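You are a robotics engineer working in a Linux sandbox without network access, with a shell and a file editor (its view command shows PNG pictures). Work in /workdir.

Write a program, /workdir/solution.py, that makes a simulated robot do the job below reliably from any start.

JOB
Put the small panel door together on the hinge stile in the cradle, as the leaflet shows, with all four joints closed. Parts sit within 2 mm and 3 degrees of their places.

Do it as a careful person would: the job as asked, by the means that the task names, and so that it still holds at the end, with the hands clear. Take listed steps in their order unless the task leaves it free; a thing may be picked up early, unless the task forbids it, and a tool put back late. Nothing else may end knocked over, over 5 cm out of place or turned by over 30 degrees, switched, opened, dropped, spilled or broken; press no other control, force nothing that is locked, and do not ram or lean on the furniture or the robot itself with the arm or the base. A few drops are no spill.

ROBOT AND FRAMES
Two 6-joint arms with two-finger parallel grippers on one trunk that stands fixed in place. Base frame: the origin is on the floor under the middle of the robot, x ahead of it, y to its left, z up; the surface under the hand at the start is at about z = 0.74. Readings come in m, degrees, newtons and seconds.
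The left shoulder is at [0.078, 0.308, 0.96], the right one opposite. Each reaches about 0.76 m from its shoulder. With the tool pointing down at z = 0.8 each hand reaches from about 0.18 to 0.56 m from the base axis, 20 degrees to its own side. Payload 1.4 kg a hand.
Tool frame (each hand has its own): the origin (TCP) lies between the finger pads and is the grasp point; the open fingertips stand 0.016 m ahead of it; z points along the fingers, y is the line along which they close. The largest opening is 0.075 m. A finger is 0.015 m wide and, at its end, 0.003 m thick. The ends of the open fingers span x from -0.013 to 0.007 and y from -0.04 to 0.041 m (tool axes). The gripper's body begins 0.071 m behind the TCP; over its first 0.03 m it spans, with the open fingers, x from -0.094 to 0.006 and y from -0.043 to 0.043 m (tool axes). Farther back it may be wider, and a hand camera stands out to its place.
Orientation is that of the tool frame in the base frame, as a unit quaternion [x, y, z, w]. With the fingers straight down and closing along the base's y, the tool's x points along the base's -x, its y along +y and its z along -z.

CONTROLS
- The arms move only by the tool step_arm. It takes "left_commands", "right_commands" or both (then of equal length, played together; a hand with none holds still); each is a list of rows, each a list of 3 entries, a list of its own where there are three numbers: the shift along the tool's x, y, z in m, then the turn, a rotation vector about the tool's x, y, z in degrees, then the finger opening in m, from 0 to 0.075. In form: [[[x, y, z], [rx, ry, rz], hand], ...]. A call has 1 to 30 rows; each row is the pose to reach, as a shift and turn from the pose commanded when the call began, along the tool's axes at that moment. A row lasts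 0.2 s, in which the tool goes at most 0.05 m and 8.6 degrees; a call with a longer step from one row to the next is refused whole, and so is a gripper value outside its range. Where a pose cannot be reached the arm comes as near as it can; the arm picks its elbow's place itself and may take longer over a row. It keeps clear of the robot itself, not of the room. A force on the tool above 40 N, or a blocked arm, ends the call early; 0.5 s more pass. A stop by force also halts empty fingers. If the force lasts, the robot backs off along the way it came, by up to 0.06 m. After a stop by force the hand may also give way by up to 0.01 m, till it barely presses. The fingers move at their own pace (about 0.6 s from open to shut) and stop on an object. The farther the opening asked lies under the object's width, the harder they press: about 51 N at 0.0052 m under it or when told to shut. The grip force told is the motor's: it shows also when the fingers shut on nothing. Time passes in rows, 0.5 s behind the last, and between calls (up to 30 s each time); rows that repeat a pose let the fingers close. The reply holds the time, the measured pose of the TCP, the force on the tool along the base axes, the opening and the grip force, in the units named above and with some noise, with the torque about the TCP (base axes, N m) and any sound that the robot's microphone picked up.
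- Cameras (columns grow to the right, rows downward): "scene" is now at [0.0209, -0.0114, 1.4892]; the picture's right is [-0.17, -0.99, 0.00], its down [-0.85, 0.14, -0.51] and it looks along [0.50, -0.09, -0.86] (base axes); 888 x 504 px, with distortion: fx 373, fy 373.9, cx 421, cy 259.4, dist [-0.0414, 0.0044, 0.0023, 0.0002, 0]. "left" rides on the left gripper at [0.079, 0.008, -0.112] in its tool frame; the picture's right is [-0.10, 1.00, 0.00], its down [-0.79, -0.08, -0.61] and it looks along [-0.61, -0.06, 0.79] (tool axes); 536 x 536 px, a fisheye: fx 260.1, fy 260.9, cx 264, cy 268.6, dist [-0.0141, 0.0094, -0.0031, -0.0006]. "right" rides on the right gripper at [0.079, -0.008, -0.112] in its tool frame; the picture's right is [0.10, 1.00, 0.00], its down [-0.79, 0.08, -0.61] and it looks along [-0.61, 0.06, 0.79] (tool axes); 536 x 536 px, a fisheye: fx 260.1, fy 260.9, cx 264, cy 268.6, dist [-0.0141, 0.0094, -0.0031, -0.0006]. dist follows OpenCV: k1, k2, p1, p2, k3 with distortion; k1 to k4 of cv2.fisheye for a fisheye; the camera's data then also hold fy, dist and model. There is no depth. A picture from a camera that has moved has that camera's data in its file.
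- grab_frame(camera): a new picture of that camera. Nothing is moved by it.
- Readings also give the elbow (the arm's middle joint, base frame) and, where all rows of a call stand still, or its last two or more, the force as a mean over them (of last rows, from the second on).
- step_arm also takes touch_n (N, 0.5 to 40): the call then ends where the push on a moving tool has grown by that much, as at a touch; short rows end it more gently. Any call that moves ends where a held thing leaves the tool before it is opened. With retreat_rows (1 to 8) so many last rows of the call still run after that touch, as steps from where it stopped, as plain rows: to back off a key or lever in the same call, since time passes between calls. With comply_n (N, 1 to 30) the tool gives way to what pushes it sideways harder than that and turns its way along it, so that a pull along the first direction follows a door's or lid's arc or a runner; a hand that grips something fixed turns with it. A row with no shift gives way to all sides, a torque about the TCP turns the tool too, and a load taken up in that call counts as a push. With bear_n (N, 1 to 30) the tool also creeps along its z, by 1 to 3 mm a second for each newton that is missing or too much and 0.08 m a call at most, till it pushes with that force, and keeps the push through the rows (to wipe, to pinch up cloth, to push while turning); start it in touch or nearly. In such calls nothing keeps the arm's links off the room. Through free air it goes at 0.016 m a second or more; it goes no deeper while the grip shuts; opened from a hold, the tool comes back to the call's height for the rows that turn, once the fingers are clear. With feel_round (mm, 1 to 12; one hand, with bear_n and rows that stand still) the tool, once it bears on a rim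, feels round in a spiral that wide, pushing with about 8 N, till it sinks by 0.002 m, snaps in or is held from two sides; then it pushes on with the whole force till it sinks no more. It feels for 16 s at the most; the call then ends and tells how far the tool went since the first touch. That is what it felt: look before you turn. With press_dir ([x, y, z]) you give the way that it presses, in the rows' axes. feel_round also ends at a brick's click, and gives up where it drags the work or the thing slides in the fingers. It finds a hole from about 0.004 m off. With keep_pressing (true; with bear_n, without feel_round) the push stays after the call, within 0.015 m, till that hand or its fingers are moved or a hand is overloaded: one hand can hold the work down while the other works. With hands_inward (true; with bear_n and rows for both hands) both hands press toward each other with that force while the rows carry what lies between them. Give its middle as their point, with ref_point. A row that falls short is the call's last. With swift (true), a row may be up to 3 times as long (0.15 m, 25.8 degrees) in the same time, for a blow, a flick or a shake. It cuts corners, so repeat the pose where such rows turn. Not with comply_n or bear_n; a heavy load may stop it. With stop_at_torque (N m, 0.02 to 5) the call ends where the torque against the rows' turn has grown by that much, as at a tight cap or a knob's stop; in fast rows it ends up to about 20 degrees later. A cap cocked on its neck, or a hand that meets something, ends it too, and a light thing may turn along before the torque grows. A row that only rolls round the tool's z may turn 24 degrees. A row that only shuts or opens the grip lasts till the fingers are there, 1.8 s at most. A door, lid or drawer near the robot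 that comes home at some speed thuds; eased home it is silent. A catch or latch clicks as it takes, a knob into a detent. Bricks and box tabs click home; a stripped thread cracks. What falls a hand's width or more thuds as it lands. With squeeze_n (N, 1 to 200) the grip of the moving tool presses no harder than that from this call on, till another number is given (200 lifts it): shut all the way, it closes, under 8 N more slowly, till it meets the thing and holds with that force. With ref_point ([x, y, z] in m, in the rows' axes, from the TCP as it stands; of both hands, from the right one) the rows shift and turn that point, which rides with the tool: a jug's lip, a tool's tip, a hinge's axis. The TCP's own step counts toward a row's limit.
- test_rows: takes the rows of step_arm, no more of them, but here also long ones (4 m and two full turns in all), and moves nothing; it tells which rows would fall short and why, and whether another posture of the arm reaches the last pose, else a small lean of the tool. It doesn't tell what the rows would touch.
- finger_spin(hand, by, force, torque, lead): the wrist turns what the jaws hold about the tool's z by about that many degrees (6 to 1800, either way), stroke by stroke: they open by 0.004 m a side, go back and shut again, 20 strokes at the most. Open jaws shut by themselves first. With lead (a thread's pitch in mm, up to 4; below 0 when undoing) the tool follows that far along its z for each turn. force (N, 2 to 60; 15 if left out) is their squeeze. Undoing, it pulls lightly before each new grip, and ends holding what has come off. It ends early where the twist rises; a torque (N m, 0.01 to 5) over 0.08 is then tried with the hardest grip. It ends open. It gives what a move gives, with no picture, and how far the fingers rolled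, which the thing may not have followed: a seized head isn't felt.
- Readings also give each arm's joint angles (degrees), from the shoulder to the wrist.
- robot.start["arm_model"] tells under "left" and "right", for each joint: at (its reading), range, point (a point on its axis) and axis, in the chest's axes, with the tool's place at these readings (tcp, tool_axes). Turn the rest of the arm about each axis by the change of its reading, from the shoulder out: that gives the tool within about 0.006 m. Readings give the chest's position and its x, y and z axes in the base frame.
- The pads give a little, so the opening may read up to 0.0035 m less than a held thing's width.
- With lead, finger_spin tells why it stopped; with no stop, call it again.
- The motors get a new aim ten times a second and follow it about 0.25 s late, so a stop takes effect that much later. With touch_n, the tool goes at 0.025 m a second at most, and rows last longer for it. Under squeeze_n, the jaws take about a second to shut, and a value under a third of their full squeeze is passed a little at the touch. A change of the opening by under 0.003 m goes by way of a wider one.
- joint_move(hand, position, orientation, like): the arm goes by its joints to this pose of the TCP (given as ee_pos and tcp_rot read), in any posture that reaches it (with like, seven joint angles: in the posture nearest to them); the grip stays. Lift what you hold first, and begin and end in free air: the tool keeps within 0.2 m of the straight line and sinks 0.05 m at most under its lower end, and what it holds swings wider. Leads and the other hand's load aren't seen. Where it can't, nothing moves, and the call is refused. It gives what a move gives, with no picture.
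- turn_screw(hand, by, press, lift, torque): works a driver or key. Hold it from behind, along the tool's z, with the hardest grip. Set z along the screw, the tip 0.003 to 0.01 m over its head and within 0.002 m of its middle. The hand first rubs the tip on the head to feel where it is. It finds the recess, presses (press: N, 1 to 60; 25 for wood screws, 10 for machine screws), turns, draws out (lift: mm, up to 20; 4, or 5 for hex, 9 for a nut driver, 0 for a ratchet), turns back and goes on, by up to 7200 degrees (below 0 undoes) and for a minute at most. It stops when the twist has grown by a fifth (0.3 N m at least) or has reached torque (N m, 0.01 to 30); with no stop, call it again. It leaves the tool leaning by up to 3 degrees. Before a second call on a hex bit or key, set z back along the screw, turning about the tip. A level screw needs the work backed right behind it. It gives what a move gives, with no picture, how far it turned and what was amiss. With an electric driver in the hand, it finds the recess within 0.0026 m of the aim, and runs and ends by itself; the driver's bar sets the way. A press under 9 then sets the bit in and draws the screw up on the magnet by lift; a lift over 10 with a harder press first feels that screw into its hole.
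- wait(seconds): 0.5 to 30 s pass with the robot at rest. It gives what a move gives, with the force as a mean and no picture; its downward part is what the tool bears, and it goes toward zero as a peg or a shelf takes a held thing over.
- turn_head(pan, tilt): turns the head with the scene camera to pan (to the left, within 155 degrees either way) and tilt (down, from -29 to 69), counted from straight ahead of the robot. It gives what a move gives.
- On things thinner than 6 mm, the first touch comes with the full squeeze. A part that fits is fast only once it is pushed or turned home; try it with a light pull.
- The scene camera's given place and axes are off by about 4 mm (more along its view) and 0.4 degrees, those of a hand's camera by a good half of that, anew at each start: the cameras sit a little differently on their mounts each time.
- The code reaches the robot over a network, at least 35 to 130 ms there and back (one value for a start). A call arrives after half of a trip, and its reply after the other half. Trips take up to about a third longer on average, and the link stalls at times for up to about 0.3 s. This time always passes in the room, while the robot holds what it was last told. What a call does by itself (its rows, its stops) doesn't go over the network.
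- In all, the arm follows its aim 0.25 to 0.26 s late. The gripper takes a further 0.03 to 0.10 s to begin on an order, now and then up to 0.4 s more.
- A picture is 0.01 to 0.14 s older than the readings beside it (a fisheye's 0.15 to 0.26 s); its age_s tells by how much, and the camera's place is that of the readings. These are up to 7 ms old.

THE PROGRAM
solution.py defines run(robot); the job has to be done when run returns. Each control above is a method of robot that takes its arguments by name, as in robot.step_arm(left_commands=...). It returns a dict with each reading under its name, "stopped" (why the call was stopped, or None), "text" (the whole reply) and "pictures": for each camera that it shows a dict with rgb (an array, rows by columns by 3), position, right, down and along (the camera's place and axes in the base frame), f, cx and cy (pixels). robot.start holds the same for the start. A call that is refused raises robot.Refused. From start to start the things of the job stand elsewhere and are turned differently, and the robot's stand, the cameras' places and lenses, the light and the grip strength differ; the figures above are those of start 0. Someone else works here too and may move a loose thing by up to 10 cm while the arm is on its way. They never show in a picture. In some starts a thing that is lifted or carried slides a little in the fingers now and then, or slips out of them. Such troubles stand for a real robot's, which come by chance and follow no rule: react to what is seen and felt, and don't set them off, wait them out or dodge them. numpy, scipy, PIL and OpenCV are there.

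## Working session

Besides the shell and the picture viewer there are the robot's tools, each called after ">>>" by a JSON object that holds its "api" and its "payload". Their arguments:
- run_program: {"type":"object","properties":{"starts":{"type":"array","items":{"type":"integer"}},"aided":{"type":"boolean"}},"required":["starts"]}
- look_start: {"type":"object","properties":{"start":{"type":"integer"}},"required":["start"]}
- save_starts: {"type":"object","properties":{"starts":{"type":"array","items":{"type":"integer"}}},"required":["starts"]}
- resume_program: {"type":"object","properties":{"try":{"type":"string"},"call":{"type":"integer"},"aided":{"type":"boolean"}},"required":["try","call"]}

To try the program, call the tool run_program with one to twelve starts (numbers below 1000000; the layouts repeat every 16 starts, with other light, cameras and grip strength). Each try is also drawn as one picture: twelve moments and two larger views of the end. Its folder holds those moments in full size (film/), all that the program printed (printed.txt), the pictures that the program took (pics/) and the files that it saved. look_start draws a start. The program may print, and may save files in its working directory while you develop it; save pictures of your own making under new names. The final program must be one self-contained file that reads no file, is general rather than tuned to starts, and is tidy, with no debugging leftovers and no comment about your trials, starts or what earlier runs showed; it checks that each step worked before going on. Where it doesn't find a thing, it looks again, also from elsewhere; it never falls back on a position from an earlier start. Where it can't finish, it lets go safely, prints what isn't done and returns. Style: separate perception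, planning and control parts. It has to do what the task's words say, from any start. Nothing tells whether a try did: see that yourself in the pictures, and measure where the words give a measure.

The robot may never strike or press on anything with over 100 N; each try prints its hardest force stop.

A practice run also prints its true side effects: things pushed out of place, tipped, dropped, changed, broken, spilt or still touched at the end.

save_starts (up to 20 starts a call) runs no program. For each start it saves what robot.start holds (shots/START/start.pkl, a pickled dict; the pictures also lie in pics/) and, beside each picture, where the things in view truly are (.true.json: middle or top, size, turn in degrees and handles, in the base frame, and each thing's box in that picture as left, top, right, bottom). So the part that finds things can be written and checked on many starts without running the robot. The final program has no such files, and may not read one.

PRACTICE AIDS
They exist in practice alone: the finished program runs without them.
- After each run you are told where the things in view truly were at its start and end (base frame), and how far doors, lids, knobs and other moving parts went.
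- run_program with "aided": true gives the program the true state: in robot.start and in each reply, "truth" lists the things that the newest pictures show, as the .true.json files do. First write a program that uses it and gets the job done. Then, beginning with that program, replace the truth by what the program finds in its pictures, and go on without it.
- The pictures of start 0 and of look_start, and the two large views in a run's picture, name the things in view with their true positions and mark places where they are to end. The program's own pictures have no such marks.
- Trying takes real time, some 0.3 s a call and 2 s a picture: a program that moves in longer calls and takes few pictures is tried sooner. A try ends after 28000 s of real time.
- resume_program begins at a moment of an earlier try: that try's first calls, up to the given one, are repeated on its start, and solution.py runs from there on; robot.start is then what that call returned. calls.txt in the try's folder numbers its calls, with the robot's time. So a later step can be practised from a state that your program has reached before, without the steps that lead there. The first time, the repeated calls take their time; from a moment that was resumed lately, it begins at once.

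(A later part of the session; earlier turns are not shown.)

```bash
cd /workdir/dev; cat p1_geo.py p2_parts.py p3_robot.py
```

```text
"""Assembles the panel door: both rails into the hinge stile, the panel between them, the plain stile on top."""
import collections
import contextlib
import copy
import itertools

import cv2
import numpy as np
from scipy import ndimage
from scipy.spatial.transform import Rotation


class Trouble(Exception):
    """A step could not be planned or did not work."""


# ======================================================================================================
# Geometry
# ======================================================================================================

EX, EY, UP = np.eye(3)
MM = 0.001
DEG = np.pi / 180
RANDOM = np.random.default_rng(0)


def unit(v):
    v = np.asarray(v, float)
    return v / np.linalg.norm(v)


def directions(vectors):
    return vectors / np.linalg.norm(vectors, axis=-1, keepdims=True)


def pose(R=None, p=(0, 0, 0)):
    T = np.eye(4)
    if R is not None:
        T[:3, :3] = R
    T[:3, 3] = p
    return T


def inv(T):
    return pose(T[:3, :3].T, -T[:3, :3].T @ T[:3, 3])


def rot(vector):
    return cv2.Rodrigues(np.asarray(vector, float))[0]


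def rotvec(T):
    R = T[:3, :3]
    v = np.array([R[2, 1] - R[1, 2], R[0, 2] - R[2, 0], R[1, 0] - R[0, 1]]) / 2
    s, c = np.linalg.norm(v), (np.trace(R) - 1) / 2
    if c < -0.99:
        return Rotation.from_matrix(R).as_rotvec()
    return v * np.arctan2(s, c) / s if s > 1e-12 else v


def apply(T, points):
    return np.asarray(points, float) @ T[:3, :3].T + T[:3, 3]


def place(T, points):
    """Points of a frame for each of a stack of poses."""
    return (T[:, :3].reshape(-1, 4) @ np.vstack([points.T, np.ones(len(points))])).reshape(-1, 3, len(points)).swapaxes(1, 2)


def shifted(T, d):
    return pose(T[:3, :3], T[:3, 3] + d)


def turned(T, vector, about):
    R = rot(vector)
    return pose(R @ T[:3, :3], about + R @ (T[:3, 3] - about))


def nudged(T, d):
    """T shifted by d[:3] and turned about its own origin by d[3:], both along the base axes."""
    return pose(rot(d[3:]) @ T[:3, :3], T[:3, 3] + d[:3])


def difference(A, B):
    """The nudge that takes B to A."""
    return np.concatenate([A[:3, 3] - B[:3, 3], rotvec(A[:3, :3] @ B[:3, :3].T)])


def apart(A, B):
    d = difference(A, B)
    return np.linalg.norm(d[:3]), np.linalg.norm(d[3:])


def blend(A, B, s):
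    return nudged(A, s * difference(B, A))


def frame(p, z, y):
    z = unit(z)
    y = unit(np.asarray(y, float) - z * np.dot(y, z))
    return pose(np.column_stack([np.cross(y, z), y, z]), p)


def skew(v):
    return np.array([[0, -v[2], v[1]], [v[2], 0, -v[0]], [-v[1], v[0], 0]])


def spread(shift, turn, axes=None):
    """Covariance of a nudge from standard deviations in mm and degrees."""
    cov = np.diag(np.concatenate([np.ones(3) * shift * MM, np.ones(3) * turn * DEG]) ** 2)
    if axes is None:
        return cov
    Q = np.kron(np.eye(2), axes[:3, :3])
    return Q @ cov @ Q.T


# ======================================================================================================
# The parts and their shapes
# ======================================================================================================

TABLE_Z = 0.74
WOOD, RED, WHITE = range(3)


def box(x, y, z):
    """Two corners from three ranges in mm; a single number stands for a range symmetric about zero."""
    return np.array([(-r, r) if np.isscalar(r) else r for r in (x, y, z)], float).T * MM


class Shape:
    """Blocks with slots cut out of them, kept as solid boxes and as sample points on edges and faces."""

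    def __init__(self, blocks, slots=(), materials=None):
        self.blocks = np.array(blocks)
        self.slots = np.array(slots).reshape(-1, 2, 3)
        self.materials = np.array(materials or [WOOD] * len(blocks))
        self.bounds = np.array([self.blocks[:, 0].min(0), self.blocks[:, 1].max(0)])
        self.corners = np.array([list(itertools.product(*block.T)) for block in self.blocks])
        grid = [np.unique(np.concatenate([self.blocks, self.slots])[:, :, k].round(7)) for k in range(3)]
        middles = np.stack(np.meshgrid(*[(g[1:] + g[:-1]) / 2 for g in grid], indexing='ij'), -1)
        solid = self._within(self.blocks, middles).any(-1) & ~self._within(self.slots, middles).any(-1)
        self.boxes = self._merge(grid, solid.copy())
        self.lines = list(self._lines(grid, np.pad(solid, 1)))
        self._sample_edges()
        self._sample_faces()

    @staticmethod
    def _within(boxes, points):
        return ((points[..., None, :] > boxes[:, 0]) & (points[..., None, :] < boxes[:, 1])).all(-1)

    @staticmethod
    def _merge(grid, solid):
        boxes = []
        while solid.any():
            lo = np.argwhere(solid)[0]
            hi = lo + 1
            for k in range(3):
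                while hi[k] < solid.shape[k]:
                    more = hi + np.eye(3, dtype=int)[k]
                    if not solid[tuple(map(slice, lo, more))].all():
                        break
                    hi = more
            solid[tuple(map(slice, lo, hi))] = False
            boxes.append([[grid[k][c[k]] for k in range(3)] for c in (lo, hi)])
        return np.array(boxes)

    @staticmethod
    def _lines(grid, solid):
        """Yields each edge as its two ends, the normals of its two faces and whether it is convex."""
        axis = np.eye(3)
        for k in range(3):
            a, b = (k + 1) % 3, (k + 2) % 3
            cells = np.transpose(solid, (a, b, k))
            for i, j in itertools.product(range(len(grid[a])), range(len(grid[b]))):
                base, start = axis[a] * grid[a][i] + axis[b] * grid[b][j], 0
                for around, run in itertools.groupby(map(tuple, cells[i:i + 2, j:j + 2, 1:-1].reshape(4, -1).T)):
                    end = start + len(list(run))
                    if sum(around) in (1, 3):
                        convex = sum(around) == 1
                        odd, s = around.index(convex), 1 if convex else -1
                        yield (base + axis[k] * grid[k][start], base + axis[k] * grid[k][end],
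                               s * axis[a] * (1 - 2 * (odd // 2)), s * axis[b] * (1 - 2 * (odd % 2)), convex)
                    start = end

    def _material_at(self, point):
        return self.materials[self._within(self.blocks, point).argmax()]

    def _sample_edges(self):
        rows, e = [], 0.2 * MM
        for number, (p, q, n1, n2, convex) in enumerate(self.lines):
            middle, length = (p + q) / 2, np.linalg.norm(q - p)
            if convex:
                slotted = [self._within(self.slots, middle + e * (a - b)).any()
                           and self._within(self.blocks, middle + e * (a - b)).any() for a, b in ((n1, n2), (n2, n1))]
                if all(slotted):
                    continue
                dark = n1 * slotted[0] + n2 * slotted[1]
                material = self._material_at(middle - e * (n1 + n2))
            else:
                first, second = self._material_at(middle + e * (n1 - n2)), self._material_at(middle + e * (n2 - n1))
                if first == second:
                    continue
                dark, material = np.zeros(3), min(first, second)
                if first != material:
                    n1, n2 = n2, n1
            count = max(1, int((length - 2 * MM) / (1.5 * MM)))
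            for i in range(count):
                s = 0.5 + (i - (count - 1) / 2) * 1.5 * MM / length
                rows.append([*(p + s * (q - p)), *unit(q - p), *n1, *n2, *dark, convex, material, number, i - count // 2])
        rows = np.array(rows)
        self.points, self.along, self.n1, self.n2, self.dark = (rows[:, 3 * i:3 * i + 3] for i in range(5))
        self.convex = rows[:, 15] > 0
        self.material, self.line, self.order = rows[:, 16:].astype(int).T

    def _sample_faces(self):
        rows = []
        for (lo, hi), material in zip(self.blocks, self.materials):
            ticks = [np.linspace(a, b, 2 * max(1, round((b - a) / (9 * MM))) + 1)[1::2] for a, b in zip(lo, hi)]
            for k, side in itertools.product(range(3), (0, 1)):
                normal = np.eye(3)[k] * (2 * side - 1)
                face = ticks[:k] + [[(lo, hi)[side][k]]] + ticks[k + 1:]
                rows += [[*p, *normal, material] for p in itertools.product(*face)]
        rows = np.array(rows)
        outside = ~self._within(self.blocks, rows[:, :3] + 0.1 * MM * rows[:, 3:6]).any(-1)
        rows = rows[outside & ~self._within(self.slots, rows[:, :3] - 0.1 * MM * rows[:, 3:6]).any(-1)]
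        rows = np.random.default_rng(0).permutation(rows)[:300]
        self.skin, self.skin_normal, self.skin_material = rows[:, :3], rows[:, 3:6], rows[:, 6].astype(int)


CRADLE = Shape([box(165, 40, (-57, -23)), box(140, 9.5, (-23, 0))], [box(132.3, 3.4, (-8, 1))], [RED, WOOD])
RAIL = Shape([box(22.5, 9.5, 55), box(14.5, 3.1, 76.8)], [box((14.5, 23), 3.4, 56)])
PANEL = Shape([box(102, 3, 62)], materials=[WHITE])
STILE = Shape([box(140, 9.5, 22.5)], [box(132.3, 3.4, (-23, -14.5))])
RAIL_REST = Shape([box(45, 75, 15)], [box(16.5, (36, 44), (-8, 16)), box(16.5, (-44, -36), (-8, 16))])
PANEL_REST = Shape([box(60, 75, 15)], [box(61, (36, 44), (-7, 16)), box(61, (-50.5, -29.5), (3, 16))])
FULL_REST = Shape([box(60, 75, 15), box(102, (37, 43), (-7, 117)), box(140, (-49.5, -30.5), (3, 48))], materials=[WOOD, WHITE, WOOD])
SLOTS = {PANEL: np.array([0, 40, 55]) * MM, STILE: np.array([0, -40, 25.5]) * MM}
HOMES = {RAIL: [pose(None, [-0.1175, 0, 0.055]), pose(rot(UP * np.pi), [0.1175, 0, 0.055])],
         PANEL: [pose(None, 0.055 * UP)], STILE: [pose(None, 0.1325 * UP)]}  # Places in the door, in the cradle's frame.
GROOVE_AXES = {RAIL: np.eye(3), STILE: rot(EY * np.pi / 2)}  # x points out of the grooved face, z runs along the groove.
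LEAFLET = Shape([box(213, 1, (-50, 255))], materials=[WHITE])
LEAFLET_STAND = Shape([box(213, (-1, 70), (-50, 255))], materials=[WHITE])
THINGS = {'cradle': CRADLE, 'leaflet': LEAFLET, 'panel rest': PANEL_REST, 'rail rest': RAIL_REST,
          'panel': PANEL, 'stile': STILE, 'rail 1': RAIL, 'rail 2': RAIL}


def stance(shape, roll=0, pitch=0, lift=0):
    """The pose of a shape on the bench, turned about its own z by roll and then about the base's x by pitch."""
    R = rot(EX * pitch * DEG) @ rot(UP * roll * DEG)
    return pose(R, UP * (TABLE_Z + lift * MM - (shape.corners @ R[2]).min()))


LEANS = (58, 68, 78)
STANCES = {CRADLE: [stance(CRADLE)], RAIL_REST: [stance(RAIL_REST)], PANEL_REST: [stance(PANEL_REST)],
           FULL_REST: [stance(FULL_REST)], LEAFLET: [stance(LEAFLET, pitch=-31)],
           RAIL: [stance(RAIL, 0, 90), stance(RAIL, 90, 90), stance(RAIL), stance(RAIL, 0, 90, 19), stance(RAIL, 0, 90, 32),
                  stance(RAIL, 90, 72)] + [stance(RAIL, 0, pitch) for pitch in LEANS],
           PANEL: [stance(PANEL, lift=8), stance(PANEL, 0, 90)] + [stance(PANEL, 0, pitch) for pitch in LEANS],
           STILE: [stance(STILE, lift=18), stance(STILE), stance(STILE, 0, 90), stance(STILE, 0, 90, 20)]}


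class Body:
    """A thing with its estimated pose and the covariance of that.

    A seated part is anchored to its place. Of a rail or stile, groove is the evidence that its groove is on the side assumed.
    """

    def __init__(self, name, shape, T, cov=None):
        self.name, self.shape, self.T = name, shape, T
        self.cov = spread(3, 2) if cov is None else cov
        self.groove, self.doubtful, self.anchor = 0.0, False, None

    def at(self, T):
        moved = Body(self.name, self.shape, T, self.cov)
        moved.groove = self.groove
        return moved

    @property
    def groove_frame(self):
        return self.T @ pose(GROOVE_AXES[self.shape])

    def face_groove(self):
        """Turns the part's frame round if the groove was seen on its other side."""
        if self.groove < 0:
            self.T, self.groove, self.anchor = self.T @ pose(rot(GROOVE_AXES[self.shape][:, 2] * np.pi)), -self.groove, None

    @property
    def corners(self):
        return apply(self.T, self.shape.corners.reshape(-1, 3))

    def _local(self, points):
        back = inv(self.T).astype(np.float32)
        return back[:3, :3] @ np.reshape(points, (-1, 3)).astype(np.float32, copy=False).T + back[:3, 3:]

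    def distance(self, points):
        """Signed distance of each point from the outline, with the slots taken as filled."""
        local, nearest = self._local(points), np.inf
        for lo, hi in self.shape.blocks[..., None].astype(np.float32):
            d = np.maximum(lo - local, local - hi)
            nearest = np.minimum(nearest, np.sqrt((np.maximum(d, 0) ** 2).sum(0)) + np.minimum(d.max(0), 0))
        return nearest.reshape(points.shape[:-1])

    def hides(self, eye, points):
        """Which of the points lie behind solid wood as seen from the eye."""
        eye = self._local(eye)
        ray = self._local(points) - eye
        ray = np.where(np.abs(ray) < 1e-9, 1e-9, ray)
        a, b = (self.shape.boxes[..., None].swapaxes(0, 1).astype(np.float32) - eye) / ray
        enter, leave = np.minimum(a, b).max(1), np.maximum(a, b).min(1)
        return ((enter < leave) & (enter < 1) & (leave > 0)).any(0)


# ======================================================================================================
# The robot's build: kinematics and outline
# ======================================================================================================

SIDES = {'left': 1.0, 'right': -1.0}
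Q_LOW = np.array([-148, -88, 2, -88, 2, -118]) * DEG
Q_HIGH = np.array([173, 118, 175, 88, 178, 118]) * DEG
STIFFNESS = np.array([80, 80, 80, 10, 10, 10.0])
UPPER_ARM, FOREARM, FOREARM_SET = 0.264, np.hypot(0.245, 0.06), np.arctan2(0.06, 0.245)
WRIST = np.array([-0.044, 0, -0.1663])
CAMERA_BALLS = np.array([(x, 0, -122, 13) for x in (0, 25, 50)] + [(84, y, -120, 24) for y in (-6, 6)]) * MM
HAND_BLOCKS = Shape([box((-94, 6), 43, (-170, -63)), box((-55, 7), 40, (-63, -25))])
OPEN = 0.075


def forward(side, q):
    """The tool's pose for joint angles or a stack of them."""
    s, q = SIDES[side], np.asarray(q)
    c, n, zero = np.cos(q[..., 0:1]), -s * np.sin(q[..., 0:1]), 0 * q[..., 0:1]
    out, across = np.concatenate([c, n, zero], -1), np.concatenate([-n, c, zero], -1)

    def toward(angle):
        return out * np.sin(angle) + UP * np.cos(angle)

    pitch, swing, roll = q[..., 1:4].sum(-1, keepdims=True), s * (q[..., 4:5] - np.pi / 2), -s * q[..., 5:6]
    z = toward(pitch) * np.cos(swing) + across * np.sin(swing)
    under = toward(pitch + np.pi / 2)
    x = under * np.cos(roll) + np.cross(z, under) * np.sin(roll)
    wrist = ([.06, .3 * s, .96] + .02 * out + UPPER_ARM * toward(q[..., 1:2])
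             + FOREARM * toward(q[..., 1:2] + q[..., 2:3] - FOREARM_SET) + .074 * toward(pitch))
    T = np.zeros(q.shape[:-1] + (4, 4))
    T[..., :3, :] = np.stack([x, np.cross(z, x), z, wrist - WRIST[0] * x - WRIST[2] * z], -1)
    T[..., 3, 3] = 1
    return T


def jacobian(side, q, point=None):
    """Nudge of a point riding with the tool, the TCP by default, per radian of each joint."""
    T, *moved = forward(side, q + np.vstack([np.zeros(6), 1e-6 * np.eye(6)]))
    rider = np.eye(4) if point is None else inv(T) @ pose(None, point)
    return np.array([difference(M @ rider, T @ rider) for M in moved]).T / 1e-6


def joints(side, T):
    """Joint angles for a tool pose or a stack of them; NaN where the arm is too short."""
    s = SIDES[side]
    x, z = T[..., :3, 0], T[..., :3, 2]
    w = T[..., :3, 3] + T[..., :3, :3] @ WRIST - [.06, .3 * s, .96]
    heading = np.arctan2(w[..., 1], w[..., 0])
    c, n = np.cos(heading), np.sin(heading)
    pitch = np.arctan2(-z[..., 2], z[..., 0] * c + z[..., 1] * n)
    swing = np.arcsin(np.clip(z[..., 1] * c - z[..., 0] * n, -1, 1))
    top = np.stack([c * np.sin(pitch), n * np.sin(pitch), np.cos(pitch)], -1)
    roll = np.arctan2(-(np.cross(top, x) * z).sum(-1), -(top * x).sum(-1))
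    out = np.hypot(w[..., 0], w[..., 1]) - .02 - .074 * np.cos(pitch)
    high = w[..., 2] + .074 * np.sin(pitch)
    d = np.hypot(out, high)
    d = np.where((d < UPPER_ARM + FOREARM - 1e-6) & (d > 0.05), d, np.nan)
    shoulder = np.arctan2(out, high) - np.arccos((UPPER_ARM ** 2 + d * d - FOREARM ** 2) / (2 * UPPER_ARM * d))
    elbow = np.pi - np.arccos((UPPER_ARM ** 2 + FOREARM ** 2 - d * d) / (2 * UPPER_ARM * FOREARM)) + FOREARM_SET
    return np.stack([-s * heading, shoulder, elbow, pitch - shoulder - elbow + np.pi / 2, np.pi / 2 + s * swing, -s * roll], -1)


def slack(q):
    """Degrees that the joints have left to their limits, the stretched elbow included."""
    room = np.minimum(q - Q_LOW, Q_HIGH - q)
    room[..., 2] = np.minimum(room[..., 2], 0.5 * (q[..., 2] - FOREARM_SET) - 6 * DEG)
    return np.nan_to_num(room.min(-1) / DEG, nan=-99.0)


def camera_mount(side):
    s = SIDES[side]
    return frame([0.079, 0.0083 * s, -0.1125], [-0.6077, -0.0588 * s, 0.792], [-0.7884, -0.0749 * s, -0.6105])


def hand_outline(width):
    """Convex pieces of the fingers and the gripper's body, as corner points in the tool frame."""
    def section(s, z, back, thick):
        return [(x, s * (width / 2 / MM + y), z) for x in (-back, 7) for y in (0, thick)]

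    pieces = []
    for s in (1, -1):
        pieces += [section(s, 16, 8, 3) + section(s, -25, 42, 11), section(s, -25, 42, 11) + section(s, -62, 70, 24) + section(s, -70, 75, 24)]
    pieces.append(list(itertools.product((-94, 6), (-43, 43), (-63, -95))))
    pieces.append(list(itertools.product((-74, -14), (-30, 30), (-95, -170))))
    return [np.array(piece) * MM for piece in pieces]


def wire(corners, count=5):
    """Points along all chords of a convex piece, so that its outline stays right in a fisheye."""
    return np.vstack([np.linspace(a, b, count) for a, b in itertools.combinations(corners, 2)])


def hand_balls(width):
    """Centres and radii of balls that fill out a hand, in the tool frame; the camera's are for either side."""
    balls = []
    for s in (1, -1):
        for z, back, thick in ((14.5, 8, 3), (4, 17, 5), (-8, 28, 7), (-25, 42, 11), (-42, 55, 16), (-60, 70, 24)):
            r = thick / 2
            balls += [(x, s * (width / 2 / MM + r), z, r) for x in np.linspace(r - back, 7 - r, 2 if z > 0 else 3)]
    balls += [(x, y, -77, 15) for x in (-80, -56, -32, -8) for y in (-31, 0, 31)]
    balls += [(-44, 0, z, 33) for z in (-112, -140, -166)]
    balls = np.vstack([np.array(balls) * MM, CAMERA_BALLS])
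    return balls[:, :3], balls[:, 3]


def arm_balls(side, q):
    """Centres and radii of balls along the links, for a stack of joint angles."""
    s = SIDES[side]
    out = np.stack([np.cos(q[:, 0]), -s * np.sin(q[:, 0]), 0 * q[:, 0]], -1)

    def toward(angle):
        return out * np.sin(angle)[:, None] + UP * np.cos(angle)[:, None]

    shoulder = [.06, .3 * s, .96] + .02 * out
    elbow = shoulder + UPPER_ARM * toward(q[:, 1])
    wrist = elbow + FOREARM * toward(q[:, 1] + q[:, 2] - FOREARM_SET)
    pitch = q[:, 1:4].sum(1)
    swivel = wrist + .074 * toward(pitch) + .05 * toward(pitch - np.pi / 2)
    centres = [(shoulder + elbow) / 2, elbow] + [elbow + k * (wrist - elbow) for k in (.25, .5, .75, 1)] + [(wrist + swivel) / 2, swivel]
    return np.stack(centres, 1), np.array([.05, .06, .05, .045, .04, .042, .042, .04])
```

```bash
cd /workdir/dev; cat p4_vision.py p5_calib.py
```

```text
# ======================================================================================================
# Perception: pictures, and fitting shapes to them
# ======================================================================================================

def smooth_step(x, lo, hi):
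    return np.clip((x - lo) / (hi - lo), 0, 1)


def sample(image, pixels):
    """Bilinear values of an image at an array of pixel positions."""
    flat = pixels.reshape(-1, 2).astype(np.float32)
    padded = np.zeros((-(-max(len(flat), 1) // 1024) * 1024, 2), np.float32)
    padded[:len(flat)] = flat
    values = cv2.remap(image, padded.reshape(-1, 1024, 2), None, cv2.INTER_LINEAR, borderMode=cv2.BORDER_REPLICATE)
    return values.reshape(len(padded), -1)[:len(flat)].reshape(pixels.shape[:-1] + image.shape[2:])


class View:
    """One picture with its camera model, its estimated pose T and maps of what each pixel may show."""

    def __init__(self, picture, table_tint=None):
        self.lens = picture
        along = unit(picture['along'])
        right = unit(picture['right'] - along * (along @ picture['right']))
        self.read = pose(np.column_stack([right, np.cross(along, right), along]), picture['position'])
        self.T = self.read.copy()
        rgb = picture['rgb'].astype(np.float32)
        self.size = np.array(rgb.shape[1::-1])
        self.free = np.zeros(rgb.shape[:2], np.float32)
        self.free[3:-3, 3:-3] = 1
        if picture['model'] == 'fisheye':
            self.free *= ndimage.binary_erosion(ndimage.binary_fill_holes(cv2.medianBlur(picture['rgb'], 5).max(-1) > 7), iterations=5)
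        self.colour = rgb @ np.array([[.33, 1, .5], [.34, -1, .5], [.33, 0, -1]], np.float32)
        soft = np.log(cv2.GaussianBlur(rgb, (0, 0), 0.7) + 3)
        tint = np.dstack([soft[..., 0] - soft[..., 1], soft[..., 2] - soft[..., 1], soft[..., 1]])
        self.tint = self._table_tint(tint) if table_tint is None else table_tint
        self.redness, blueness, light = np.moveaxis(tint - self.tint.astype(np.float32), -1, 0)
        ratio = -blueness / np.maximum(self.redness, 0.05)
        self.table = 1 - smooth_step(self.redness, 0.05, 0.11)
        red = smooth_step(self.redness, 0.28, 0.4) * (1 - smooth_step(ratio, 0.24, 0.36)) * (1 - smooth_step(light, 0.0, 0.3))
        wood = smooth_step(self.redness, 0.12, 0.22) * smooth_step(-blueness, 0.02, 0.08) * (1 - red)
        glare = smooth_step(rgb[..., 0], 246, 253) * smooth_step(rgb[..., 1] - rgb[..., 2], 10, 25)
        self.table *= 1 - glare
        white = (1 - self.table) * (1 - red) * (1 - wood) * smooth_step(light, -1.1, -0.6)
        self.light, self.blank = light, smooth_step(rgb[..., 0], 240, 252)
        self.maps = np.dstack([np.maximum(wood, glare), red, white]).astype(np.float32)

    def _table_tint(self, tint):
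        """The colour of the green bench top, against which all other colours are judged."""
        usable = tint[(self.free > 0) & (tint[..., 2] > np.log(45))]
        green = usable[:, 0] + 0.5 * usable[:, 1]
        return np.median(usable[green < np.percentile(green, 4) + 0.03], axis=0)

    def image_of(self, points):
        """Pixels of points given in the camera's own frame."""
        lens, k = self.lens, [float(k) for k in self.lens['dist']]
        x, y, z = np.moveaxis(points, -1, 0)
        if lens['model'] == 'fisheye':
            r = np.sqrt(x * x + y * y) + 1e-12
            t = np.minimum(np.arctan2(r, z), 1.6)
            s = t * (1 + t * t * (k[0] + t * t * (k[1] + t * t * (k[2] + t * t * k[3])))) / r
            u, v = x * s, y * s
        else:
            z = np.maximum(z, np.sqrt(x * x + y * y) / 2.2 + 1e-9)
            x, y = x / z, y / z
            r2 = x * x + y * y
            s = 1 + r2 * (k[0] + r2 * (k[1] + r2 * k[4]))
            u, v = x * s + 2 * k[2] * x * y + k[3] * (r2 + 2 * x * x), y * s + k[2] * (r2 + 2 * y * y) + 2 * k[3] * x * y
        return np.stack([lens['f'] * u + lens['cx'], lens['fy'] * v + lens['cy']], -1)

    def project(self, points):
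        return self.image_of((points - self.T[:3, 3]) @ self.T[:3, :3])

    def rays(self, pixels):
        """Unit directions in the base frame through the pixels."""
        lens = self.lens
        K = np.array([[lens['f'], 0, lens['cx']], [0, lens['fy'], lens['cy']], [0, 0, 1.0]])
        undistort = cv2.fisheye.undistortPoints if lens['model'] == 'fisheye' else cv2.undistortPoints
        flat = undistort(np.asarray(pixels, float).reshape(-1, 1, 2), K, np.asarray(lens['dist'], float))[:, 0]
        d = np.column_stack([flat, np.ones(len(flat))])
        return d / np.linalg.norm(d, axis=1, keepdims=True) @ self.T[:3, :3].T

    def on_plane(self, pixels, z):
        d = self.rays(pixels)
        return self.T[:3, 3] + d * ((z - self.T[2, 3]) / np.minimum(d[:, 2], -1e-3))[:, None]

    def paint(self, outlines, margin=0):
        """A mask of the convex outlines, which are given as pixels."""
        mask = np.zeros(self.free.shape, np.uint8)
        for pixels in outlines:
            cv2.fillConvexPoly(mask, cv2.convexHull(np.round(pixels * 16).astype(np.int32)), 1, shift=4)
        return cv2.dilate(mask, cv2.getStructuringElement(cv2.MORPH_ELLIPSE, (2 * margin + 1,) * 2))

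    def cover(self, outlines, margin):
        """Marks the convex outlines, given as pixels, as hidden."""
        self.free *= 1 - self.paint(outlines, margin)

    def unhidden(self, points, bodies):
        seen = np.ones(len(points), bool)
        for body in bodies:
            seen[seen] = ~body.hides(self.T[:3, 3], points[seen])
        return seen


class Edges:
    """The edge points of one body that a view should show, and what is to be expected across each."""

    def __init__(self, view, body, bodies, spacing=4.0, masked=True):
        self.view, self.body = view, body
        shape, R, eye = body.shape, body.T[:3, :3], view.T[:3, 3]
        points = apply(body.T, shape.points)
        sight = eye - points
        sight /= np.linalg.norm(sight, axis=1, keepdims=True)
        n1, n2 = shape.n1 @ R.T, shape.n2 @ R.T
        f1, f2 = (n1 * sight).sum(1), (n2 * sight).sum(1)
        pixels = view.project(points)
        tangent = view.project(points + 1.5 * MM * shape.along @ R.T) - pixels
        pitch = np.linalg.norm(tangent, axis=1) + 1e-6
        stride = 2 ** np.round(np.log2(np.maximum(spacing / pitch, 1))).astype(int)
        keep = (shape.order % stride == 0) & (pitch > 0.25) & np.where(shape.convex, np.maximum(f1, f2), np.minimum(f1, f2)).clip(0).astype(bool)
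        if masked:
            keep &= sample(view.free, pixels) > 0.99
        keep[keep] = view.unhidden((points + 0.15 * MM * (n1 + n2))[keep], bodies)
        self.index = np.flatnonzero(keep)
        self.local, self.pixels, self.material = shape.points[keep], pixels[keep], shape.material[keep]
        self.tangent = tangent[keep] / pitch[keep, None]
        self.normal = self.tangent[:, ::-1] * [1, -1]
        points, n1, n2, convex = points[keep], n1[keep], n2[keep], shape.convex[keep]

        def across(direction):
            return np.sign(((view.project(points + 0.1 * MM * direction) - self.pixels) * self.normal).sum(1))

        self.dark = across(shape.dark[keep] @ R.T) * shape.dark[keep].any(1)
        outline = ~convex | (np.minimum(f1, f2)[keep] <= 0.03)
        self.outward = across(np.where(convex[:, None], n1 + n2, -n1)) * outline * (self.dark == 0)
        self.grazing = np.minimum(np.abs(f1), np.abs(f2))[keep]

    def __len__(self):
        return len(self.local)

    def measure(self, reach):
        """Finds, within reach pixels across each edge point, the strongest steps of colour."""
        view = self.view
        offsets = np.arange(-reach - 2, reach + 2.01, 0.5)
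        across = self.pixels[:, None] + offsets[:, None] * self.normal[:, None]
        strip = across[:, :, None] + np.array([-1.4, 0, 1.4])[:, None] * self.tangent[:, None, None]
        colour = sample(view.colour, strip).mean(2)
        step = colour[:, 3:-1] - colour[:, 1:-3] + 0.6 * (colour[:, 4:] - colour[:, :-4])
        size = np.sqrt((step ** 2) @ np.array([1, 2.5, 1.5], np.float32))
        peak = (size[:, 1:-1] > size[:, :-2]) & (size[:, 1:-1] >= size[:, 2:])
        bend = np.minimum(size[:, :-2] - 2 * size[:, 1:-1] + size[:, 2:], -1e-6)
        place = offsets[3:-3] + 0.25 * np.clip((size[:, :-2] - size[:, 2:]) / bend, -1, 1)
        contrast = size[:, 1:-1] / (colour[:, 3:-3, 0] + 30)
        strength = contrast ** 2 / (contrast ** 2 + 0.2 ** 2)
        kind = np.take_along_axis(sample(view.maps, across), self.material[:, None, None], 2)[..., 0]
        leaving = (kind[:, :-6] - kind[:, 6:]) * self.outward[:, None]
        leaving = np.where(self.material[:, None] == WHITE, np.maximum(leaving, 0), leaving)
        inner = np.where(self.outward[:, None] > 0, kind[:, :-6], kind[:, 6:])
        factor = np.where(self.outward[:, None] != 0, np.clip(0.15 + 0.35 * inner + 0.5 * leaving, 0.02, 1),
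                          0.1 + 0.4 * np.minimum(kind[:, :-6], kind[:, 6:]))
        darker = -step[:, 1:-1, 0] * self.dark[:, None]
        factor = np.where(self.dark[:, None] != 0, np.where(darker > 0, 0.9, 0.02), factor)
        self.strength = strength * factor * peak * (sample(view.free, across[:, 3:-3]) > 0.99)
        best = np.argsort(-self.strength, axis=1)[:, :4]
        self.strength, self.place = np.take_along_axis(self.strength, best, 1), np.take_along_axis(place, best, 1)

    def residuals(self, width):
        """Distance to the likeliest step across each point, and how far it can be trusted."""
        points = apply(self.body.T, self.local)
        gap = self.place - ((self.view.project(points) - self.pixels) * self.normal).sum(1)[:, None]
        weight = self.strength * np.exp(-0.5 * (gap / width) ** 2)
        best = weight.argmax(1)[:, None]
        return points, np.take_along_axis(gap, best, 1)[:, 0], np.take_along_axis(weight, best, 1)[:, 0]

    def gradient(self, points):
        """Pixels across the edge per metre that a point moves along the base axes."""
        here = self.view.project(points)
        return np.stack([((self.view.project(points + 1e-5 * e) - here) * self.normal).sum(1) for e in np.eye(3)], 1) / 1e-5

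    def support(self):
        """Mean agreement of the outline and the slot rims with the picture, from 0 to 1."""
        telling = (self.outward != 0) | (self.dark != 0)
        return float(self.residuals(0.8)[2][telling].mean()) if telling.any() else 0.0


class Fit:
    """Adjusts the poses of bodies and views together until the bodies' edges match the pictures."""

    def __init__(self, views, bodies, others=()):
        self.views, self.bodies, self.all = list(views), list(bodies), list(bodies) + list(others)
        self.nodes, self.priors, self.edges = [], [], []

    def loosen(self, node, cov, T=None, base=None):
        """Lets a pose vary about T, which is given in the frame of base if there is one."""
        if node not in self.nodes:
            self.nodes.append(node)
        if T is None:
            T = node.T.copy() if base is None else inv(base.T) @ node.T
        self.priors.append((node, base, T, np.linalg.inv(cov)))
        return self

    def _columns(self, node):
        start = 6 * self.nodes.index(node)
        return slice(start, start + 6)

    def _step(self, width):
        n = 6 * len(self.nodes)
        H, g = np.zeros((n, n)), np.zeros(n)
        for edges in self.edges:
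            points, gap, weight = edges.residuals(width)
            slope = edges.gradient(points)
            J = np.zeros((len(points), n))
            for node, sign in ((edges.body, 1), (edges.view, -1)):
                if node in self.nodes:
                    J[:, self._columns(node)] = sign * np.hstack([slope, np.cross(points - node.T[:3, 3], slope)])
            weighted = J.T * weight / max(width, 0.8) ** 2
            H += weighted @ J
            g += weighted @ gap
        self.seen = H.copy()
        self.strain = 0.0
        for node, base, T, information in self.priors:
            error = difference(T if base is None else base.T @ T, node.T)
            J = np.zeros((6, n))
            J[:, self._columns(node)] = np.eye(6)
            if base in self.nodes:
                lever = skew(node.T[:3, 3] - base.T[:3, 3])
                J[:, self._columns(base)] = -np.block([[np.eye(3), -lever], [np.zeros((3, 3)), np.eye(3)]])
            H += J.T @ information @ J
            g += J.T @ information @ error
            self.strain += error @ information @ error
        self.cov = np.linalg.inv(H)
        for node, d in zip(self.nodes, (self.cov @ g).reshape(-1, 6)):
            node.T = nudged(node.T, d)

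    def solve(self, widths=(3, 2, 1.2, 0.8)):
        for width in widths:
            self.edges = [e for v in self.views for b in self.bodies if len(e := Edges(v, b, self.all))]
            for edges in self.edges:
                edges.measure(np.ceil(2.5 * width))
            for _ in range(4):
                self._step(width)
        return self

    def support(self, body=None, view=None):
        """Agreement with the pictures, from 0 to 1, and the number of edge points it rests on."""
        chosen = [e for e in self.edges if body in (None, e.body) and view in (None, e.view)]
        counts = [np.count_nonzero((e.outward != 0) | (e.dark != 0)) for e in chosen]
        return sum(e.support() * n for e, n in zip(chosen, counts)) / max(sum(counts), 1), sum(counts)

    def worth(self):
        """How much of the pictures is explained, less what that strains the expectations."""
        support, count = self.support()
        return support * count - 0.3 * self.strain

    def weakest(self, body):
        """The least agreement with any picture that shows enough of the body; the panel's pale edges count for more."""
        supports = [support for support, count in (self.support(body, view) for view in self.views) if count > 25]
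        return float(min(supports, default=1.0)) * (1.6 if body.shape is PANEL else 1)

    def covariance(self, node):
        return self.cov[self._columns(node), self._columns(node)]


def search(node, cov, views, bodies, others=(), keep=3, seed=0):
    """Coarse poses for one view or one body, drawn from cov, at which the bodies' colours match the pictures best."""
    random, origin = np.random.default_rng(seed), node.T[:3, 3]
    root, sets = np.linalg.cholesky(cov), []
    for view, body in itertools.product(views, bodies):
        edges = Edges(view, body, [*bodies, *others], spacing=7.0, masked=False)
        rim = edges.outward != 0
        if rim.any():
            sets.append((view, apply(body.T, edges.local[rim]), (edges.normal * edges.outward[:, None])[rim], edges.material[rim]))
    if not sets:
        return [node.T.copy()]
    blurred = {}

    def score(draws, blur):
        d = draws @ root.T
        moves = np.tile(np.eye(4), (len(d), 1, 1))
        moves[:, :3, :3] = Rotation.from_rotvec(d[:, 3:]).as_matrix()
        moves[:, :3, 3] = origin + d[:, :3] - moves[:, :3, :3] @ origin
        if node in views:
            moves = np.linalg.inv(moves)
        total = -0.15 * (draws ** 2).sum(1)
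        for view, points, outward, material in sets:
            pixels = view.image_of(place(inv(view.T) @ moves, points).astype(np.float32))
            if (view, blur) not in blurred:
                blurred[view, blur] = cv2.GaussianBlur(np.dstack([(view.maps - 0.4) * view.free[..., None], view.light]), (0, 0), blur)
            inner, outer = (sample(blurred[view, blur], pixels + np.float32(s * blur * outward)) for s in (-1.2, 1.2))
            fits = (inner - 0.8 * outer)[:, np.arange(len(points)), material]
            if (material == WHITE).all():
                fits = np.maximum(fits, inner[..., WHITE] * 1.8 * np.tanh(6 * np.abs(inner - outer)[..., 3]) * sample(view.free, pixels))
            total = total + fits.sum(1)
        return total

    draws = np.vstack([np.zeros(6), random.normal(size=(900, 6)) * random.uniform(0.4, 1.3, (900, 1))])
    for blur, scale, survivors in ((5.0, 0.35, 16), (3.0, 0.2, 12), (3.0, 0.1, 10), (1.6, 0.06, 10), (1.6, 0.03, 10)):
        best = draws[np.argsort(-score(draws, blur))[:survivors]]
        draws = np.vstack([best, np.repeat(best, 25, 0) + scale * random.normal(size=(25 * survivors, 6))])
    found = []
    for draw in draws[np.argsort(-score(draws, 1.6))[:60]]:
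        if len(found) < keep and all(np.linalg.norm(draw - other) > 0.3 for other in found):
            found.append(draw)
    return [nudged(node.T, root @ draw) for draw in found]


def align(node, cov, views, bodies, others, mean=None):
    """Moves a view or a body to the best fit that starts from its own pose or a searched one. Returns that fit's worth."""
    def fitted(start):
        node.T = start
        fit = Fit(views, bodies, others).loosen(node, cov, expected if mean is None else mean).solve((3, 1.5))
        return fit.worth(), node.T, fit.support()[0]

    expected = node.T
    trials = [fitted(expected)]
    if trials[0][2] < 0.5 or np.trace(cov[:3, :3]) > (9 * MM) ** 2:
        node.T = expected
        trials += [fitted(start) for start in search(node, cov, views, bodies, others, keep=2)]
    worth, node.T, _ = max(trials, key=lambda trial: trial[0])
    return worth


# ======================================================================================================
# Perception: where the hands truly are
# ======================================================================================================

class Calibration:
    """Kalman estimate of how an arm differs from its readings: its base, its joints' zeros and sag, its camera's seat."""

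    SIGMA = np.concatenate([np.full(3, 9 * MM), np.full(2, 0.9 * DEG), np.array([1, 1.2, 1.2, 2.5, 2.2, 2.2]) * DEG,
                            np.array([.5, .5, .5, .5, .4, .4]) * DEG, np.full(3, 1.6 * MM), np.full(3, 0.25 * DEG)])
    PLAY = np.array([0.3, 0.15, 0.15, 0.3, 0.35, 0.35]) * DEG

    def __init__(self, side):
        self.side, self.P, self.postures = side, np.diag(self.SIGMA ** 2), []
        self.local = np.eye(4)
        self._set(np.zeros(len(self.SIGMA)))

    def _set(self, x):
        self.x = x
        foot = np.array([.06, .3 * SIDES[self.side], .9])
        self.base = self.local @ shifted(turned(np.eye(4), [x[3], x[4], 0], foot), x[:3])
        self.mount = nudged(camera_mount(self.side), x[17:23])

    def bend(self, q):
        """True joint angles less those read."""
        pitch, swing = q[..., 1:4].sum(-1), q[..., 4] - np.pi / 2
        reach = np.sin(pitch) * (1 + np.cos(swing)) / 2
        load = np.stack([np.sin(q[..., 1]), np.sin(q[..., 1] + q[..., 2] - FOREARM_SET), reach, np.tanh(6 * reach),
                         np.tanh(4 * np.sin(swing) * np.cos(pitch)), np.tanh(4 * np.sin(pitch) * np.sin(q[..., 5]))], -1)
        return self.x[5:11] + (load * self.x[11:17]) @ np.eye(6)[[1, 2, 3, 3, 4, 5]]

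    def tool(self, q):
        return self.base @ forward(self.side, q + self.bend(q))

    def camera(self, q):
        return self.tool(q) @ self.mount

    def joints(self, T):
        """Readings at which the tool truly has the pose, or each of a stack of poses."""
        q = joints(self.side, inv(self.base) @ T)
        return q - self.bend(q - self.bend(q))

    def slack(self, q):
        """Degrees left to the joints' limits, both as read and as they truly stand."""
        return np.minimum(slack(q), slack(q + self.bend(q)) + 1)

    def room(self, T):
        return self.slack(self.joints(T))

    def _sensitivity(self, q):
        x, here, columns = self.x, self.camera(q), []
        for step in np.eye(len(x)) * 1e-5:
            self._set(x + step)
            columns.append(difference(self.camera(q), here) / 1e-5)
        self._set(x)
        return np.array(columns).T

    def doubt(self, q):
        """Covariance of the camera's predicted pose."""
        H, J = self._sensitivity(q), jacobian(self.side, q, self.camera(q)[:3, 3])
        return H @ self.P @ H.T + (J * self.PLAY ** 2) @ J.T + spread(1.0, 0.12)

    def correct(self, q=None, T=None):
        """Makes the camera's pose at q come out as T, for moves near q; with no arguments, undoes that."""
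        self.local = np.eye(4) if q is None else T @ inv(self.camera(q)) @ self.local
        self._set(self.x)

    def learn(self, q, T, cov):
        """Takes in a camera pose that was fitted with doubt(q) as its prior, once for each posture."""
        self.correct()
        if all(np.abs(q - seen).max() > 8 * DEG for seen in self.postures):
            self.postures.append(q)
            prior = self.doubt(q)
            gain = self.P @ self._sensitivity(q).T @ np.linalg.inv(prior)
            self._set(self.x + gain @ difference(T, self.camera(q)))
            self.P = self.P - gain @ (prior - cov) @ gain.T
        self.correct(q, T)
```

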